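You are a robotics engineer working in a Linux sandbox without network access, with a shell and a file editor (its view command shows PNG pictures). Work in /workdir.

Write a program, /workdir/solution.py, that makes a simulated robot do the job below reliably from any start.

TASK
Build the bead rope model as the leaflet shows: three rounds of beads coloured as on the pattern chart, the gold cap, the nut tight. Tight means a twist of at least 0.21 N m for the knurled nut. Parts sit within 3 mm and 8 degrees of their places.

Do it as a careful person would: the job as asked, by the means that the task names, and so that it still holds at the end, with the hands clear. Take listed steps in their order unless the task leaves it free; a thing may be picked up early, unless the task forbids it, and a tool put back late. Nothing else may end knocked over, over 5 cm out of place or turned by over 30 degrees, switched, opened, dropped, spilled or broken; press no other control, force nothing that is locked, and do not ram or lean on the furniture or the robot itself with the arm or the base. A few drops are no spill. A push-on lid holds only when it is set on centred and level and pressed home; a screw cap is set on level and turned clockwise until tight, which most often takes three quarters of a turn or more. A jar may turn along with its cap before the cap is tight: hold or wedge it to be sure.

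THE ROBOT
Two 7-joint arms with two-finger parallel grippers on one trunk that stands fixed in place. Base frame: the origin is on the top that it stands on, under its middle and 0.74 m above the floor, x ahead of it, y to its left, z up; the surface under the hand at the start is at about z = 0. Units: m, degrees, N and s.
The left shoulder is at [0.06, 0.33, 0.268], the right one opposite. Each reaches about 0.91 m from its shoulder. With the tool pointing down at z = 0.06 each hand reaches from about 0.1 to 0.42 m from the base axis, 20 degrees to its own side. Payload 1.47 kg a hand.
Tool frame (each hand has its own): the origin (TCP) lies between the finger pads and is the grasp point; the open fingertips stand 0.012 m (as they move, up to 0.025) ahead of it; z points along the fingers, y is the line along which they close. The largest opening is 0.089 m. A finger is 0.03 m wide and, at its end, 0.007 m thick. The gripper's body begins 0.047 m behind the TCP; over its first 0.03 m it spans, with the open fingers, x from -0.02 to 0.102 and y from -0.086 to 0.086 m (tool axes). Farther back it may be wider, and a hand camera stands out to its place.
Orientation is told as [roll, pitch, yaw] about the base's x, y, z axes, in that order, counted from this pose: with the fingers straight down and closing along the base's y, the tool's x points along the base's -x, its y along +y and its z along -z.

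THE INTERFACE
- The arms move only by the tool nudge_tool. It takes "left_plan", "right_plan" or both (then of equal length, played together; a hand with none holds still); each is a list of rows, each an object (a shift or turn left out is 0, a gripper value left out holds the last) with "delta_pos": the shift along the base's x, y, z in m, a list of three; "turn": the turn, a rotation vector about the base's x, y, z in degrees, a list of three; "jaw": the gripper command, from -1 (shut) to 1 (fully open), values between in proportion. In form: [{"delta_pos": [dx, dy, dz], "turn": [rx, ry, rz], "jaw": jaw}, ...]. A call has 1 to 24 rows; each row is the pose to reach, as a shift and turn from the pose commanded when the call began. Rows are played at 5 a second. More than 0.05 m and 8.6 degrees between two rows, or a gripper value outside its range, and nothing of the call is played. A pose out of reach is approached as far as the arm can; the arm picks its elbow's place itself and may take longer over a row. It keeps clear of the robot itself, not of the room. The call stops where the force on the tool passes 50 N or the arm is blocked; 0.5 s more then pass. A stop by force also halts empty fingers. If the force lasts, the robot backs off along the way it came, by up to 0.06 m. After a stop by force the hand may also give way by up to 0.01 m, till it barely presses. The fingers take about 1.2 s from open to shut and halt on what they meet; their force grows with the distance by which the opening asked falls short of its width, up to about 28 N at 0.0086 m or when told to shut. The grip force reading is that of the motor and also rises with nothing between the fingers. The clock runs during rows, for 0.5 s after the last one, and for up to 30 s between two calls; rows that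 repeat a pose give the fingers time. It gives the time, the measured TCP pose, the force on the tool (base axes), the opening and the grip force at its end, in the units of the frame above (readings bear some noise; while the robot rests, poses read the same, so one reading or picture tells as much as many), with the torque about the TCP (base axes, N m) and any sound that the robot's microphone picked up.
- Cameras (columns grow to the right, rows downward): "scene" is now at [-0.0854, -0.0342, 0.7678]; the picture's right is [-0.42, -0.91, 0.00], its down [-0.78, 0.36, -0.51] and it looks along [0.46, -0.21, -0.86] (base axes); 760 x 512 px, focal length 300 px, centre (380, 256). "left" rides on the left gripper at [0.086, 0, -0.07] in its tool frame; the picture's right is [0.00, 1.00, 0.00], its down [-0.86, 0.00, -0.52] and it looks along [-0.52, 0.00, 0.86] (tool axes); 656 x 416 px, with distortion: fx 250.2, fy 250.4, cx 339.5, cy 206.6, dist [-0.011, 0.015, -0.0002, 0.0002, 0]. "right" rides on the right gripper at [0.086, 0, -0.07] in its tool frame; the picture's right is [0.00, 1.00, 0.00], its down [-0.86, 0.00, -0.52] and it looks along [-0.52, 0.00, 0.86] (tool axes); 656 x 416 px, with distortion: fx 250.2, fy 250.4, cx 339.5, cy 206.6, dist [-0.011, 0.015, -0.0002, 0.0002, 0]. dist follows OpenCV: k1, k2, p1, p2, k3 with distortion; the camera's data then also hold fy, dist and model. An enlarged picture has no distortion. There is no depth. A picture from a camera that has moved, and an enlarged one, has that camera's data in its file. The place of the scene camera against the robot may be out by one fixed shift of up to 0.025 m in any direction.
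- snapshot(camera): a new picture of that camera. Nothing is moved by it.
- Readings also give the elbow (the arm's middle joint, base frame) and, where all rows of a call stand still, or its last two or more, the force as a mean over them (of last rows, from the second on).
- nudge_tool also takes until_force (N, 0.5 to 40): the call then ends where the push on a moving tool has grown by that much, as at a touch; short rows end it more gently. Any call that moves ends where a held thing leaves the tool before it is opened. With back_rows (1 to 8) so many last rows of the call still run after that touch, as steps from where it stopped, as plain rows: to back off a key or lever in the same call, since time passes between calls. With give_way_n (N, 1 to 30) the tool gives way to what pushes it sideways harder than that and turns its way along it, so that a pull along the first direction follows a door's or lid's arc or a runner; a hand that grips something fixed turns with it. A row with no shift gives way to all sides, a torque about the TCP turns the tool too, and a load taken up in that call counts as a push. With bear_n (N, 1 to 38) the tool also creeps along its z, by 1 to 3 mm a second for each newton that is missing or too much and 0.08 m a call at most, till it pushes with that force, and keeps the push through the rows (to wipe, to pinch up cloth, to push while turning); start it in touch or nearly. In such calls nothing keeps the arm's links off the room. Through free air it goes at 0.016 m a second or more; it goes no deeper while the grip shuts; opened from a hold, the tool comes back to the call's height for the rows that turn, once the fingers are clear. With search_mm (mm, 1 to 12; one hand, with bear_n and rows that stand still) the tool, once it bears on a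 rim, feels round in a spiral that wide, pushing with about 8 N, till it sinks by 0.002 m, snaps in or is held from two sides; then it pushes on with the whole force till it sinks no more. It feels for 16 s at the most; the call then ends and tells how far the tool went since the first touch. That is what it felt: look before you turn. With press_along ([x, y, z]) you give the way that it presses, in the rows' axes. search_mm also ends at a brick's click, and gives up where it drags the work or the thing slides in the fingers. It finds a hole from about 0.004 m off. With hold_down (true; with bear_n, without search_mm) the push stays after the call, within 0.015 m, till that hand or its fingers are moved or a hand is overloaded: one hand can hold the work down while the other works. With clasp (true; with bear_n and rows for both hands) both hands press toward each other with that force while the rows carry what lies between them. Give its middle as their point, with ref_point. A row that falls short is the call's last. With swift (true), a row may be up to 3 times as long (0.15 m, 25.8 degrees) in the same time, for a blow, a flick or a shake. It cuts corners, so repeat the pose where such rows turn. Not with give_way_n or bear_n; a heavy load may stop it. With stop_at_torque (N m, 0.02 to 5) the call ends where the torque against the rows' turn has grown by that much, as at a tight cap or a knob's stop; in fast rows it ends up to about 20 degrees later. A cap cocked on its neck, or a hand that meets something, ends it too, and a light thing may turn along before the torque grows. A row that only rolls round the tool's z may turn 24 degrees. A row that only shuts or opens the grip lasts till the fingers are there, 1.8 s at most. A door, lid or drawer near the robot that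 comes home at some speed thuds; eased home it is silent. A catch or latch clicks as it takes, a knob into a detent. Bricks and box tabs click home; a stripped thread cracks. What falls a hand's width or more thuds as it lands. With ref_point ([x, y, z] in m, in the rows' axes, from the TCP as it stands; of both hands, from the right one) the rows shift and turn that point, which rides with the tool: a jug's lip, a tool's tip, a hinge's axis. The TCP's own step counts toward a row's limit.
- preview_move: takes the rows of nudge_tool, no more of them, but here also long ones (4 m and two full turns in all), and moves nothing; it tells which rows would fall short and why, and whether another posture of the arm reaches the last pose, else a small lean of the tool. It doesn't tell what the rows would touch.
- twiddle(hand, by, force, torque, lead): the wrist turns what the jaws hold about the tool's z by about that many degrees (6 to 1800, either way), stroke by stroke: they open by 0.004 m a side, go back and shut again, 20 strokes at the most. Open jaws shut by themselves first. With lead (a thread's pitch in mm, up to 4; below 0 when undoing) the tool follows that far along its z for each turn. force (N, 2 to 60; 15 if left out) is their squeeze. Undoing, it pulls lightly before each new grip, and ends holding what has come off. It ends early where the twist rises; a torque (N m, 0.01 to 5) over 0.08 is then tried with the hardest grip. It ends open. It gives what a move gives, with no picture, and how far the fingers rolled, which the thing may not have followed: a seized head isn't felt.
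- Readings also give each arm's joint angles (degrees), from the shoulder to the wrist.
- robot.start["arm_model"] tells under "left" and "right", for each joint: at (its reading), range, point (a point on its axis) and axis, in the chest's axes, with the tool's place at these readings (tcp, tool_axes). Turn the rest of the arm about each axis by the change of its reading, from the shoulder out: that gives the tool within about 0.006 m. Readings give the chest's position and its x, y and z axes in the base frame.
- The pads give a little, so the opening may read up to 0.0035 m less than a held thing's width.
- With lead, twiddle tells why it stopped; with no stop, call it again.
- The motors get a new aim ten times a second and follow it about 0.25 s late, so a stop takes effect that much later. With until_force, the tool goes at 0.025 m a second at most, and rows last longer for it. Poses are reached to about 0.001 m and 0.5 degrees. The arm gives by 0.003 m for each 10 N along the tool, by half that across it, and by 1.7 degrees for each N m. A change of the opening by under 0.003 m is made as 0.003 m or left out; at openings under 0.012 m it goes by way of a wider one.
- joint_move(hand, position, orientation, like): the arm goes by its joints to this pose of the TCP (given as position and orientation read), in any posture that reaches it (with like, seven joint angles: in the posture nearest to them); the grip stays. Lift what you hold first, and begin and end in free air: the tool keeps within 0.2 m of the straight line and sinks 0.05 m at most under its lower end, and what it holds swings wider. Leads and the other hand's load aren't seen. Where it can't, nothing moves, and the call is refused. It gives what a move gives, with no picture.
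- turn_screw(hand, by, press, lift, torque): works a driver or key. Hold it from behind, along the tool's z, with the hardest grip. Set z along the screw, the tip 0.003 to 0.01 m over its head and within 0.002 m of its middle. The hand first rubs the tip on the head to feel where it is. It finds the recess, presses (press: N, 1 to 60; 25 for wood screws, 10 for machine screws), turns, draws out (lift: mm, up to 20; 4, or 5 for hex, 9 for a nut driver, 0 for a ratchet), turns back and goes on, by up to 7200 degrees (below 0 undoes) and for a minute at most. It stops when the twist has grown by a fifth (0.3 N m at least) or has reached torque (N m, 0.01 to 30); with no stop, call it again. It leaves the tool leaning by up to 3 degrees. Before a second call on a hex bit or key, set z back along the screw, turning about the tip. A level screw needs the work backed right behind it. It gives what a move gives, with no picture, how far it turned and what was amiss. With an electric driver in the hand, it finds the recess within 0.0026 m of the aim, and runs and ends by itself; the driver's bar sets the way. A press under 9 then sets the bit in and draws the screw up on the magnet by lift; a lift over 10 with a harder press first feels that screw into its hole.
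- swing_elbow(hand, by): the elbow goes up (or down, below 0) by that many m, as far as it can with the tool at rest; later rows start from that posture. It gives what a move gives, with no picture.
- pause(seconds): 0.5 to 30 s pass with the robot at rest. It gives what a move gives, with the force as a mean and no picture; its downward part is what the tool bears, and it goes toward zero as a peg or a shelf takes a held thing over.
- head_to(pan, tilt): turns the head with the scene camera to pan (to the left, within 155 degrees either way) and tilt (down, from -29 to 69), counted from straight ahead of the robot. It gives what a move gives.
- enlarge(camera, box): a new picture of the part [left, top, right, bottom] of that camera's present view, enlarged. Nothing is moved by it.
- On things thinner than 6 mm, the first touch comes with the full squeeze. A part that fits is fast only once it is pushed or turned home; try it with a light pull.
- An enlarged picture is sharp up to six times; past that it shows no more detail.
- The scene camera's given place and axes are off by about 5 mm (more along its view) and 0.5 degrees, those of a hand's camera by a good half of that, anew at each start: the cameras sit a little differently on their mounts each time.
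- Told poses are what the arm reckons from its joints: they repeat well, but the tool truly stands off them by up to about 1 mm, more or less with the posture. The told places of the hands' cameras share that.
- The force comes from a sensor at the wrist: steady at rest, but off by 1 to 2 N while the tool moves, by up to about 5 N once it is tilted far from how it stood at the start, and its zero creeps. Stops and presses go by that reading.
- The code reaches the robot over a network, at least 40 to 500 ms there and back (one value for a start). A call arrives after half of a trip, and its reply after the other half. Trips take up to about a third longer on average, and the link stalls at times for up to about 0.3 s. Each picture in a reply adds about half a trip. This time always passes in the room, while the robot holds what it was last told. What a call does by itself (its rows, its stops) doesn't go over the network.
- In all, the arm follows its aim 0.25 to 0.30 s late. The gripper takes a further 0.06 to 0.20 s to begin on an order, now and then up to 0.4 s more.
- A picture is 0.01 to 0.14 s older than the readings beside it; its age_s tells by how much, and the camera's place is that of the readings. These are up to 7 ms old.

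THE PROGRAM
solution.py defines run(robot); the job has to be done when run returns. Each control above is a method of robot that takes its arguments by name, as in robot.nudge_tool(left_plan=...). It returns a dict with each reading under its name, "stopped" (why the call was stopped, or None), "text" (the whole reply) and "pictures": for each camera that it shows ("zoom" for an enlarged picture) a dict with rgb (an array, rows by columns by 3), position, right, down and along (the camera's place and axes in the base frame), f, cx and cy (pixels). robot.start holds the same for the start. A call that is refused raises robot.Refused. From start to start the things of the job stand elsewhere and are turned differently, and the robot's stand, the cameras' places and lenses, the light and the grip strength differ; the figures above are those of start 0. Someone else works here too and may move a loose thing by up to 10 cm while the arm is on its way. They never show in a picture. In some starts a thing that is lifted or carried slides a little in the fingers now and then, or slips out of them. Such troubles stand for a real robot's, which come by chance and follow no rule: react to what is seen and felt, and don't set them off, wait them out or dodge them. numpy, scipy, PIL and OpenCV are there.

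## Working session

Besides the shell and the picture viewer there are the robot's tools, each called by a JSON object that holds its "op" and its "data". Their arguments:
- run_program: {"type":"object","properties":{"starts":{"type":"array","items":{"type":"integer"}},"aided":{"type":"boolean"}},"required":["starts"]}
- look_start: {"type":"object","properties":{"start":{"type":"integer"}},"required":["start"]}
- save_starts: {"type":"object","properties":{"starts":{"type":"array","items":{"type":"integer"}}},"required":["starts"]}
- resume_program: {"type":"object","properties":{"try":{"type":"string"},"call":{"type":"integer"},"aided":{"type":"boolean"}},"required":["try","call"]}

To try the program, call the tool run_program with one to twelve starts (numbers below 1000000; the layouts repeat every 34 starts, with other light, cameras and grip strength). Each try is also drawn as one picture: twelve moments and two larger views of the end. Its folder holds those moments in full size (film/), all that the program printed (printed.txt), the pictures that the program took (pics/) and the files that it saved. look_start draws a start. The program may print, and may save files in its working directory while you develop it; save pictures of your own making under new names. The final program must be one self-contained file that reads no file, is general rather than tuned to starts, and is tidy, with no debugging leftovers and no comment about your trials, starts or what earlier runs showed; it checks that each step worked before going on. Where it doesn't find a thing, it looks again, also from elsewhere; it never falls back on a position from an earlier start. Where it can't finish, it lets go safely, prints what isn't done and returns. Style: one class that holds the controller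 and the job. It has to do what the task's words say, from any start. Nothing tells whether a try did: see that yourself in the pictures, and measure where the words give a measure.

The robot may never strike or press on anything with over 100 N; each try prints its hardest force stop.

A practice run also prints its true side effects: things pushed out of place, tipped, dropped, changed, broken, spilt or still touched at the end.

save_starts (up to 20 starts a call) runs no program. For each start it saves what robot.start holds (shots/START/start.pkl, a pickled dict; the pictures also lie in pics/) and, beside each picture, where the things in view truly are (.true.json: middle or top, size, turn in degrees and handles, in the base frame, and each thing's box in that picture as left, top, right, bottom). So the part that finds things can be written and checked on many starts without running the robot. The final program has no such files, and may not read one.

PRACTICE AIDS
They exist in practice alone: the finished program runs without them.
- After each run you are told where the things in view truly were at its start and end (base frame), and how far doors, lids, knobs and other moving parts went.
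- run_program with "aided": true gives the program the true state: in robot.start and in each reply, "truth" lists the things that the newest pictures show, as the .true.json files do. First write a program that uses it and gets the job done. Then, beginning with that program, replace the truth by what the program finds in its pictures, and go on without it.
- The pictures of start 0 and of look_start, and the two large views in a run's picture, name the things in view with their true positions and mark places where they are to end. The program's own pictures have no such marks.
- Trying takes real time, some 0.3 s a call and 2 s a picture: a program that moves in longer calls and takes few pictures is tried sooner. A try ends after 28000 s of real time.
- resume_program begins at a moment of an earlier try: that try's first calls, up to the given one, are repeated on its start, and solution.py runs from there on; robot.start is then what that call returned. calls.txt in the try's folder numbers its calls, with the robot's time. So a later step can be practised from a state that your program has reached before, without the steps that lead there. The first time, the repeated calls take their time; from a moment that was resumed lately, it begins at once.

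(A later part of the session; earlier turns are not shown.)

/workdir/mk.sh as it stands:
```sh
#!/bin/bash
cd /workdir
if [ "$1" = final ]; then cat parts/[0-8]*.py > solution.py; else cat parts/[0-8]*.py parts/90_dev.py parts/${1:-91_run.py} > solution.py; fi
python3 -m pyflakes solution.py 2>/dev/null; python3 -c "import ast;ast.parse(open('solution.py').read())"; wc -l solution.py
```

{"op": "run_program", "data": {"starts": [66,32,168,202,42,76], "aided": true}}

```text
start 66: the program ran to its end; ended at 1131 s after 780 calls; force stops 0; side effects: none; picture: runs/041_start66/film.png
truly, at the start (base frame, m): pin stand middle [0.474, -0.295, 0.068], turned 15.0 degrees; pink model bead middle [0.331, -0.214, 0.011], turned 175.0 degrees; yellow model bead middle [0.741, -0.382, 0.011], turned 157.0 degrees; teal model bead middle [0.637, -0.247, 0.011], turned -118.0 degrees; pink model bead middle [0.387, -0.089, 0.011], turned 38.0 degrees; yellow model bead middle [0.096, -0.101, 0.011], turned 56.0 degrees; teal model bead middle [0.636, -0.448, 0.011], turned -28.0 degrees; teal model bead middle [0.571, -0.504, 0.011], turned -127.0 degrees; pink model bead middle [0.157, -0.189, 0.011], turned 132.0 degrees; yellow model bead middle [0.565, -0.152, 0.011], turned -42.0 degrees; teal model bead middle [0.294, -0.12, 0.011], turned -7.0 degrees; pink model bead middle [0.372, -0.429, 0.011], turned 70.0 degrees; yellow model bead middle [0.525, -0.544, 0.011], turned 132.0 degrees; yellow model bead middle [0.305, -0.449, 0.011], turned 133.0 degrees; teal model bead middle [0.689, -0.199, 0.011], turned -158.0 degrees; pink model bead middle [0.217, -0.219, 0.011], turned 19.0 degrees
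truly, at the end (base frame, m): pin stand middle [0.474, -0.295, 0.068], turned 15.0 degrees; pink model bead middle [0.498, -0.318, 0.037], turned 172.0 degrees; yellow model bead middle [0.466, -0.327, 0.059], turned -166.0 degrees; teal model bead middle [0.466, -0.327, 0.037], turned -96.0 degrees; pink model bead middle [0.442, -0.305, 0.059], turned 8.0 degrees; yellow model bead middle [0.452, -0.272, 0.081], turned -14.0 degrees; teal model bead middle [0.451, -0.272, 0.059], turned 0.0 degrees; teal model bead middle [0.443, -0.304, 0.081], turned -102.0 degrees; pink model bead middle [0.466, -0.327, 0.081], turned 101.0 degrees; yellow model bead middle [0.443, -0.303, 0.037], turned -49.0 degrees; teal model bead middle [0.497, -0.318, 0.059], turned -12.0 degrees; pink model bead middle [0.452, -0.272, 0.037], turned 122.0 degrees; yellow model bead middle [0.482, -0.264, 0.059], turned 177.0 degrees; yellow model bead middle [0.506, -0.286, 0.037], turned 166.0 degrees; teal model bead middle [0.507, -0.287, 0.081], turned 86.0 degrees; pink model bead middle [0.483, -0.263, 0.081], turned -128.0 degrees
The bead rope model is built and its nut is tight: it bore 0.37 N m.
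1131.1 END 803 s real, calls 780 [3, 3, 3, 3, 3, 3] True True True [16.0, 26.0, 36.0, 37.0]

start 32: the program ran to its end; ended at 1344 s after 842 calls; force stops 0; side effects: none; picture: runs/041_start32/film.png
truly, at the start (base frame, m): pin stand middle [0.474, -0.295, 0.068], turned 15.0 degrees; pink model bead middle [0.331, -0.214, 0.011], turned 175.0 degrees; yellow model bead middle [0.741, -0.382, 0.011], turned 157.0 degrees; teal model bead middle [0.637, -0.247, 0.011], turned -118.0 degrees; pink model bead middle [0.387, -0.089, 0.011], turned 38.0 degrees; yellow model bead middle [0.096, -0.101, 0.011], turned 56.0 degrees; teal model bead middle [0.636, -0.448, 0.011], turned -28.0 degrees; teal model bead middle [0.571, -0.504, 0.011], turned -127.0 degrees; pink model bead middle [0.157, -0.189, 0.011], turned 132.0 degrees; yellow model bead middle [0.565, -0.152, 0.011], turned -42.0 degrees; teal model bead middle [0.294, -0.12, 0.011], turned -7.0 degrees; pink model bead middle [0.372, -0.429, 0.011], turned 70.0 degrees; yellow model bead middle [0.525, -0.544, 0.011], turned 132.0 degrees; yellow model bead middle [0.305, -0.449, 0.011], turned 133.0 degrees; teal model bead middle [0.689, -0.199, 0.011], turned -158.0 degrees; pink model bead middle [0.217, -0.219, 0.011], turned 19.0 degrees
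truly, at the end (base frame, m): pin stand middle [0.474, -0.295, 0.068], turned 15.0 degrees; pink model bead middle [0.497, -0.318, 0.037], turned 152.0 degrees; yellow model bead middle [0.466, -0.327, 0.059], turned -174.0 degrees; teal model bead middle [0.465, -0.327, 0.037], turned -99.0 degrees; pink model bead middle [0.443, -0.304, 0.059], turned -15.0 degrees; yellow model bead middle [0.498, -0.318, 0.081], turned 0.0 degrees; teal model bead middle [0.451, -0.273, 0.059], turned 6.0 degrees; teal model bead middle [0.442, -0.303, 0.081], turned -90.0 degrees; pink model bead middle [0.466, -0.327, 0.081], turned 106.0 degrees; yellow model bead middle [0.451, -0.272, 0.081], turned -65.0 degrees; teal model bead middle [0.497, -0.318, 0.059], turned -18.0 degrees; pink model bead middle [0.451, -0.272, 0.037], turned 118.0 degrees; yellow model bead middle [0.483, -0.264, 0.059], turned 176.0 degrees; yellow model bead middle [0.442, -0.303, 0.037], turned 145.0 degrees; teal model bead middle [0.506, -0.287, 0.081], turned 83.0 degrees; pink model bead middle [0.483, -0.263, 0.081], turned -129.0 degrees
The bead rope model is built and its nut is tight: it bore 0.52 N m.
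1343.8 END 929 s real, calls 842 [3, 3, 3, 3, 3, 3] True True True [15.0, 21.0, 31.0, 25.0, 52.0, 28.0]

start 168: the program ran to its end; ended at 1047 s after 779 calls; force stops 0; side effects: none; picture: runs/041_start168/film.png
truly, at the start (base frame, m): pin stand middle [0.474, -0.295, 0.068], turned 15.0 degrees; pink model bead middle [0.331, -0.214, 0.011], turned 175.0 degrees; yellow model bead middle [0.741, -0.382, 0.011], turned 157.0 degrees; teal model bead middle [0.637, -0.247, 0.011], turned -118.0 degrees; pink model bead middle [0.387, -0.089, 0.011], turned 38.0 degrees; yellow model bead middle [0.096, -0.101, 0.011], turned 56.0 degrees; teal model bead middle [0.636, -0.448, 0.011], turned -28.0 degrees; teal model bead middle [0.571, -0.504, 0.011], turned -127.0 degrees; pink model bead middle [0.157, -0.189, 0.011], turned 132.0 degrees; yellow model bead middle [0.565, -0.152, 0.011], turned -42.0 degrees; teal model bead middle [0.294, -0.12, 0.011], turned -7.0 degrees; pink model bead middle [0.372, -0.429, 0.011], turned 70.0 degrees; yellow model bead middle [0.525, -0.544, 0.011], turned 132.0 degrees; yellow model bead middle [0.305, -0.449, 0.011], turned 133.0 degrees; teal model bead middle [0.689, -0.199, 0.011], turned -158.0 degrees; pink model bead middle [0.217, -0.219, 0.011], turned 19.0 degrees
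truly, at the end (base frame, m): pin stand middle [0.474, -0.295, 0.068], turned 15.0 degrees; pink model bead middle [0.498, -0.318, 0.037], turned 171.0 degrees; yellow model bead middle [0.497, -0.319, 0.081], turned -155.0 degrees; teal model bead middle [0.465, -0.328, 0.037], turned -99.0 degrees; pink model bead middle [0.442, -0.305, 0.059], turned 10.0 degrees; yellow model bead middle [0.451, -0.272, 0.081], turned -31.0 degrees; teal model bead middle [0.451, -0.272, 0.059], turned -2.0 degrees; teal model bead middle [0.442, -0.304, 0.081], turned -101.0 degrees; pink model bead middle [0.466, -0.327, 0.081], turned 104.0 degrees; yellow model bead middle [0.442, -0.304, 0.037], turned -49.0 degrees; teal model bead middle [0.498, -0.319, 0.059], turned -22.0 degrees; pink model bead middle [0.452, -0.272, 0.037], turned 120.0 degrees; yellow model bead middle [0.466, -0.327, 0.059], turned -173.0 degrees; yellow model bead middle [0.482, -0.264, 0.059], turned -178.0 degrees; teal model bead middle [0.505, -0.287, 0.081], turned 80.0 degrees; pink model bead middle [0.483, -0.263, 0.081], turned -122.0 degrees
The bead rope model is built and its nut is tight: it bore 0.40 N m.
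1046.6 END 824 s real, calls 779 [3, 3, 3, 3, 3, 3] True True True [17.0, 26.0, 40.0, 34.0]

start 202: the program ran to its end; ended at 1176 s after 797 calls; force stops 0; side effects: none; picture: runs/041_start202/film.png
truly, at the start (base frame, m): pin stand middle [0.474, -0.295, 0.068], turned 15.0 degrees; pink model bead middle [0.331, -0.214, 0.011], turned 175.0 degrees; yellow model bead middle [0.741, -0.382, 0.011], turned 157.0 degrees; teal model bead middle [0.637, -0.247, 0.011], turned -118.0 degrees; pink model bead middle [0.387, -0.089, 0.011], turned 38.0 degrees; yellow model bead middle [0.096, -0.101, 0.011], turned 56.0 degrees; teal model bead middle [0.636, -0.448, 0.011], turned -28.0 degrees; teal model bead middle [0.571, -0.504, 0.011], turned -127.0 degrees; pink model bead middle [0.157, -0.189, 0.011], turned 132.0 degrees; yellow model bead middle [0.565, -0.152, 0.011], turned -42.0 degrees; teal model bead middle [0.294, -0.12, 0.011], turned -7.0 degrees; pink model bead middle [0.372, -0.429, 0.011], turned 70.0 degrees; yellow model bead middle [0.525, -0.544, 0.011], turned 132.0 degrees; yellow model bead middle [0.305, -0.449, 0.011], turned 133.0 degrees; teal model bead middle [0.689, -0.199, 0.011], turned -158.0 degrees; pink model bead middle [0.217, -0.219, 0.011], turned 19.0 degrees
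truly, at the end (base frame, m): pin stand middle [0.474, -0.295, 0.068], turned 15.0 degrees; pink model bead middle [0.505, -0.286, 0.059], turned 177.0 degrees; yellow model bead middle [0.498, -0.319, 0.081], turned -158.0 degrees; teal model bead middle [0.465, -0.326, 0.037], turned -99.0 degrees; pink model bead middle [0.451, -0.272, 0.037], turned 17.0 degrees; yellow model bead middle [0.451, -0.272, 0.081], turned -33.0 degrees; teal model bead middle [0.451, -0.272, 0.059], turned -2.0 degrees; teal model bead middle [0.442, -0.304, 0.081], turned -105.0 degrees; pink model bead middle [0.466, -0.327, 0.081], turned 99.0 degrees; yellow model bead middle [0.442, -0.304, 0.037], turned -54.0 degrees; teal model bead middle [0.497, -0.318, 0.059], turned -16.0 degrees; pink model bead middle [0.497, -0.318, 0.037], turned 114.0 degrees; yellow model bead middle [0.465, -0.327, 0.059], turned -174.0 degrees; yellow model bead middle [0.482, -0.263, 0.059], turned -179.0 degrees; teal model bead middle [0.506, -0.286, 0.081], turned 89.0 degrees; pink model bead middle [0.482, -0.263, 0.081], turned -132.0 degrees
The bead rope model is built and its nut is tight: it bore 0.53 N m.
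1175.8 END 869 s real, calls 797 [3, 3, 3, 3, 3, 3] True True True [14.0, 24.0, 28.0, 22.0, 53.0, 42.0]

start 42: the program ran to its end; ended at 1180 s after 800 calls; force stops 0; side effects: none; picture: runs/041_start42/film.png
truly, at the start (base frame, m): pin stand middle [0.522, -0.187, 0.068], turned -128.0 degrees; pink model bead middle [0.827, -0.347, 0.011], turned 50.0 degrees; yellow model bead middle [0.605, -0.596, 0.011], turned 117.0 degrees; teal model bead middle [0.712, -0.398, 0.011], turned -97.0 degrees; pink model bead middle [0.25, -0.326, 0.011], turned 47.0 degrees; yellow model bead middle [0.165, -0.02, 0.011], turned 31.0 degrees; teal model bead middle [0.677, -0.321, 0.011], turned 136.0 degrees; teal model bead middle [0.743, -0.348, 0.011], turned 136.0 degrees; pink model bead middle [0.348, -0.387, 0.011], turned -68.0 degrees; yellow model bead middle [0.192, -0.1, 0.011], turned -53.0 degrees; teal model bead middle [0.492, -0.384, 0.011], turned 18.0 degrees; pink model bead middle [0.418, -0.32, 0.011], turned -135.0 degrees; yellow model bead middle [0.678, -0.59, 0.011], turned 108.0 degrees; yellow model bead middle [0.676, -0.448, 0.011], turned 105.0 degrees; teal model bead middle [0.271, -0.17, 0.011], turned -120.0 degrees; pink model bead middle [0.414, -0.006, 0.011], turned 102.0 degrees
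truly, at the end (base frame, m): pin stand middle [0.522, -0.187, 0.068], turned -128.0 degrees; pink model bead middle [0.501, -0.212, 0.081], turned -140.0 degrees; yellow model bead middle [0.5, -0.212, 0.059], turned 164.0 degrees; teal model bead middle [0.554, -0.192, 0.081], turned -77.0 degrees; pink model bead middle [0.543, -0.16, 0.081], turned -82.0 degrees; yellow model bead middle [0.542, -0.161, 0.059], turned -27.0 degrees; teal model bead middle [0.534, -0.217, 0.059], turned 173.0 degrees; teal model bead middle [0.489, -0.182, 0.081], turned -164.0 degrees; pink model bead middle [0.554, -0.191, 0.059], turned -44.0 degrees; yellow model bead middle [0.489, -0.181, 0.037], turned -91.0 degrees; teal model bead middle [0.543, -0.16, 0.037], turned 63.0 degrees; pink model bead middle [0.51, -0.156, 0.037], turned -98.0 degrees; yellow model bead middle [0.509, -0.157, 0.081], turned 148.0 degrees; yellow model bead middle [0.555, -0.191, 0.037], turned 164.0 degrees; teal model bead middle [0.51, -0.157, 0.059], turned -134.0 degrees; pink model bead middle [0.489, -0.181, 0.059], turned 100.0 degrees
The bead rope model is built and its nut is tight: it bore 0.50 N m.
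1180.1 END 836 s real, calls 800 [3, 3, 3, 3, 3, 3] True True True [13.0, 21.0, 32.0, 44.0, 50.0]

start 76: the program ran to its end; ended at 1204 s after 816 calls; force stops 0; side effects: none; picture: runs/041_start76/film.png
truly, at the start (base frame, m): pin stand middle [0.522, -0.187, 0.068], turned -128.0 degrees; pink model bead middle [0.827, -0.347, 0.011], turned 50.0 degrees; yellow model bead middle [0.605, -0.596, 0.011], turned 117.0 degrees; teal model bead middle [0.712, -0.398, 0.011], turned -97.0 degrees; pink model bead middle [0.25, -0.326, 0.011], turned 47.0 degrees; yellow model bead middle [0.165, -0.02, 0.011], turned 31.0 degrees; teal model bead middle [0.677, -0.321, 0.011], turned 136.0 degrees; teal model bead middle [0.743, -0.348, 0.011], turned 136.0 degrees; pink model bead middle [0.348, -0.387, 0.011], turned -68.0 degrees; yellow model bead middle [0.192, -0.1, 0.011], turned -53.0 degrees; teal model bead middle [0.492, -0.384, 0.011], turned 18.0 degrees; pink model bead middle [0.418, -0.32, 0.011], turned -135.0 degrees; yellow model bead middle [0.678, -0.59, 0.011], turned 108.0 degrees; yellow model bead middle [0.676, -0.448, 0.011], turned 105.0 degrees; teal model bead middle [0.271, -0.17, 0.011], turned -120.0 degrees; pink model bead middle [0.414, -0.006, 0.011], turned 102.0 degrees
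truly, at the end (base frame, m): pin stand middle [0.522, -0.186, 0.068], turned -128.0 degrees; pink model bead middle [0.501, -0.212, 0.081], turned 61.0 degrees; yellow model bead middle [0.501, -0.213, 0.059], turned 169.0 degrees; teal model bead middle [0.554, -0.192, 0.081], turned -76.0 degrees; pink model bead middle [0.542, -0.16, 0.081], turned -81.0 degrees; yellow model bead middle [0.542, -0.161, 0.059], turned -15.0 degrees; teal model bead middle [0.533, -0.217, 0.059], turned 170.0 degrees; teal model bead middle [0.489, -0.182, 0.081], turned -159.0 degrees; pink model bead middle [0.554, -0.191, 0.059], turned -25.0 degrees; yellow model bead middle [0.489, -0.181, 0.037], turned -72.0 degrees; teal model bead middle [0.542, -0.161, 0.037], turned 62.0 degrees; pink model bead middle [0.51, -0.155, 0.037], turned -96.0 degrees; yellow model bead middle [0.509, -0.156, 0.081], turned 135.0 degrees; yellow model bead middle [0.555, -0.19, 0.037], turned 166.0 degrees; teal model bead middle [0.51, -0.157, 0.059], turned -136.0 degrees; pink model bead middle [0.489, -0.182, 0.059], turned 82.0 degrees
Trying again: a part slipped out of the fingers
Trying again: a part slipped out of the fingers
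The bead rope model is built and its nut is tight: it bore 0.53 N m.
1203.9 END 780 s real, calls 816 [3, 3, 3, 3, 3, 3] True True True [14.0, 23.0, 34.0, 53.0, 32.0]
```

```bash
cd /workdir && for s in 66 32 168 202; do echo "== $s"; grep -A4 "plan_grip ('teal', \[6[89]" runs/041_start$s/log.txt | cut -c1-170; grep REPLY runs/041_start$s/log.txt | grep -v twiddle | cut -c1-130; done; for s in 42 76; do echo "== $s"; grep -A2 "plan_grip ('pink', \[82" runs/041_start$s/log.txt | cut -c1-170;  grep REPLY runs/041_start$s/log.txt | grep -v twiddle | cut -c1-130; done
```

```text
== 66
 673.3 c532 p105 plan_grip ('teal', [690.3, -196.5], [299.7, 2.0], [0.19, 0.19], np.float64(-0.005))
 689.7 c543 p108 fit_resting (0.72, [-1.3, 0.3], [-0.0, -0.0, 1.0])
 696.8 c547 p108 take (0.0269, [-5.2, 0.0, 18.8])
 704.0 c552 p109 fit_held [0.85, [-5.6, -0.1, 18.7], [1.7, 0.3], 'true', [-5.3, -0.2, 19.7], 0]
 704.0 c552 p109 fit_stand [473.4, -295.2, -45.6]
 791.5 REPLY nudge_tool stopped in row 12 (right hand): the force on the tool changed by as much as was asked; the None | right_po
 876.8 REPLY nudge_tool stopped in row 18 (right hand): the force on the tool changed by as much as was asked; the None | right_po
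 913.1 REPLY nudge_tool stopped in row 5 (right hand): the force on the tool changed by as much as was asked; the  None | right_po
== 32
 838.7 c585 p117 plan_grip ('teal', [688.6, -198.2], [299.6, 0.0], [0.19, 0.19], np.float64(-0.005))
 856.5 c596 p120 fit_resting (0.69, [0.1, 0.3], [0.0, -0.0, 1.0])
 864.7 c600 p120 take (0.0269, [-5.5, 0.0, 16.1])
 872.4 c605 p121 fit_held [0.86, [-5.4, 0.1, 15.8], [-0.3, -0.6], 'true', [-5.5, 0.7, 16.0], 0]
 872.4 c605 p121 fit_stand [474.2, -295.5, -44.9]
 795.7 REPLY nudge_tool stopped in row 5 (right hand): the force on the tool changed by as much as was asked; the  None | right_po
 976.1 REPLY nudge_tool stopped in row 12 (right hand): the force on the tool changed by as much as was asked; the None | right_po
1074.2 REPLY nudge_tool stopped in row 18 (right hand): the force on the tool changed by as much as was asked; the None | right_po
1117.6 REPLY nudge_tool stopped in row 5 (right hand): the force on the tool changed by as much as was asked; the  None | right_po
== 168
 621.8 c535 p105 plan_grip ('teal', [689.2, -198.8], [299.6, 0.0], [0.19, 0.19], np.float64(-0.005))
 637.0 c546 p108 fit_resting (0.75, [0.2, 0.8], [0.0, -0.0, 1.0])
 644.6 c550 p108 take (0.0268, [-5.6, 0.0, 17.5])
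 651.4 c555 p109 fit_held [0.84, [-5.1, 0.1, 17.0], [-0.5, -0.5], 'true', [-4.7, 0.3, 17.7], 0]
 651.4 c555 p109 fit_stand [474.0, -295.3, -45.1]
 729.1 REPLY nudge_tool stopped in row 13 (right hand): the force on the tool changed by as much as was asked; the None | right_po
 811.1 REPLY nudge_tool stopped in row 18 (right hand): the force on the tool changed by as much as was asked; the None | right_po
 840.9 REPLY nudge_tool stopped in row 5 (right hand): the force on the tool changed by as much as was asked; the  None | right_po
== 202
 707.4 c544 p108 plan_grip ('teal', [690.7, -197.2], [299.7, 2.0], [0.19, 0.19], np.float64(-0.005))
 724.6 c555 p111 fit_resting (0.75, [0.6, 0.3], [0.0, -0.0, 1.0])
 732.0 c559 p111 take (0.0269, [-4.4, -0.0, 19.8])
 739.5 c564 p112 fit_held [0.88, [-5.2, -0.0, 19.2], [1.6, 0.0], 'true', [-5.2, 0.4, 20.1], 1]
 739.5 c564 p112 fit_stand [473.7, -295.1, -45.4]
 831.7 REPLY nudge_tool stopped in row 13 (right hand): the force on the tool changed by as much as was asked; the None | right_po
 921.2 REPLY nudge_tool stopped in row 18 (right hand): the force on the tool changed by as much as was asked; the None | right_po
 960.2 REPLY nudge_tool stopped in row 5 (right hand): the force on the tool changed by as much as was asked; the  None | right_po
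== 42
 798.2 c613 p117 plan_grip ('pink', [828.8, -346.1], [30.1, -20.0], [0.19, 0.19], np.float64(-0.005))
 814.5 c624 p120 fit_resting (0.74, [1.2, 0.9], [0.0, -0.0, 1.0])
 822.7 c628 p120 take (0.0268, [4.9, -0.0, 19.3])
 833.7 REPLY nudge_tool stopped in row 12 (right hand): the force on the tool changed by as much as was asked; the None | right_po
 920.8 REPLY nudge_tool stopped in row 18 (right hand): the force on the tool changed by as much as was asked; the None | right_po
 959.7 REPLY nudge_tool stopped in row 5 (right hand): the force on the tool changed by as much as was asked; the  None | right_po
== 76
 774.7 c594 p117 plan_grip ('pink', [828.3, -344.4], [30.1, -20.0], [0.19, 0.19], np.float64(-0.005))
 790.8 c605 p120 fit_resting (0.77, [1.8, 1.1], [0.0, -0.0, 1.0])
 799.0 c609 p120 take (0.0267, [4.6, 0.0, 18.5])
 804.6 REPLY nudge_tool stopped in row 17 (right hand): the held thing left the tool; the commanded pose is now th None | right_po
 827.4 REPLY nudge_tool stopped in row 8 (right hand): the held thing left the tool; the commanded pose is now the None | right_po
 943.9 REPLY nudge_tool stopped in row 18 (right hand): the force on the tool changed by as much as was asked; the None | right_po
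 982.9 REPLY nudge_tool stopped in row 5 (right hand): the force on the tool changed by as much as was asked; the  None | right_po
```

```bash
cd /workdir && grep -B3 -A8 "^ 795.7 REPLY" runs/041_start32/log.txt | cut -c1-170; cp -r parts parts_041 && ./mk.sh final && python3 chk.py | cut -c1-200 && cp solution.py final_042.py && md5sum solution.py && diff final_039.py solution.py
```

```text
 784.8 c544 p109 fit_stand [474.4, -295.1, -45.3]
 792.0 c549 p110 fit_held [0.77, [-4.2, 0.1, 16.2], [-1.2, 0.0], 'true', [-4.6, -0.2, 17.9], 0]
 792.0 c549 p110 fit_stand [474.6, -294.7, -45.2]
 795.7 REPLY nudge_tool stopped in row 5 (right hand): the force on the tool changed by as much as was asked; the  None | right_position: [0.4384, -0.3046, 0.1258] / righ
 795.7 c551 p110 lower (4, [90.0, 98.7], [0.1, 0.1, 0.1])
 802.9 c558 p112 fit_stand [474.0, -295.3, -45.0]
 809.7 c564 p114 fit_stand [474.3, -295.4, -44.9]
 809.7 c564 p114 measure_stand (5, [474.6, -294.7, -45.2])
 816.5 c569 p115 fit_held [0.75, [-5.1, 0.1, 16.7], [-0.4, -0.2], 'true', [-3.7, -0.3, 17.6], 2]
 816.5 c569 p115 fit_stand [474.6, -294.9, -45.2]
 827.7 c577 p116 fit_held [0.85, [-4.3, 0.2, 16.1], [-0.9, -0.2], 'true', [-3.8, -0.4, 17.7], 1]
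 827.7 c577 p116 fit_stand [474.6, -294.7, -45.3]
1635 solution.py
unused def __init__
max len 130 []
[(1599, '                print(f"Trying again: {trouble}")'), (1627, '            print("Not done: " + ", ".join(missing))'), (1629, '            print(f"The bead rope model is built and its nut is ti
37dcf7c58f9690657b9d66aa43d021c3  solution.py
296c296
<                           self.balls(face(half, int(half / 0.01), np.linspace(0.06, BOARD_HEIGHT, 13)), 0.008),
---
>                           self.balls(face(half - 0.005, int(half / 0.01), np.linspace(0.06, BOARD_HEIGHT, 21)), 0.008),
1195c1195
<         yield self.grip_poses(thing, yaws, list(product(range(-30, 51, 10), (-0.011, 0.011))))
---
>         yield self.grip_poses(thing, np.append(yaws, yaws + 5), list(product(range(-35, 51, 5), (-0.011, 0.011))))
```

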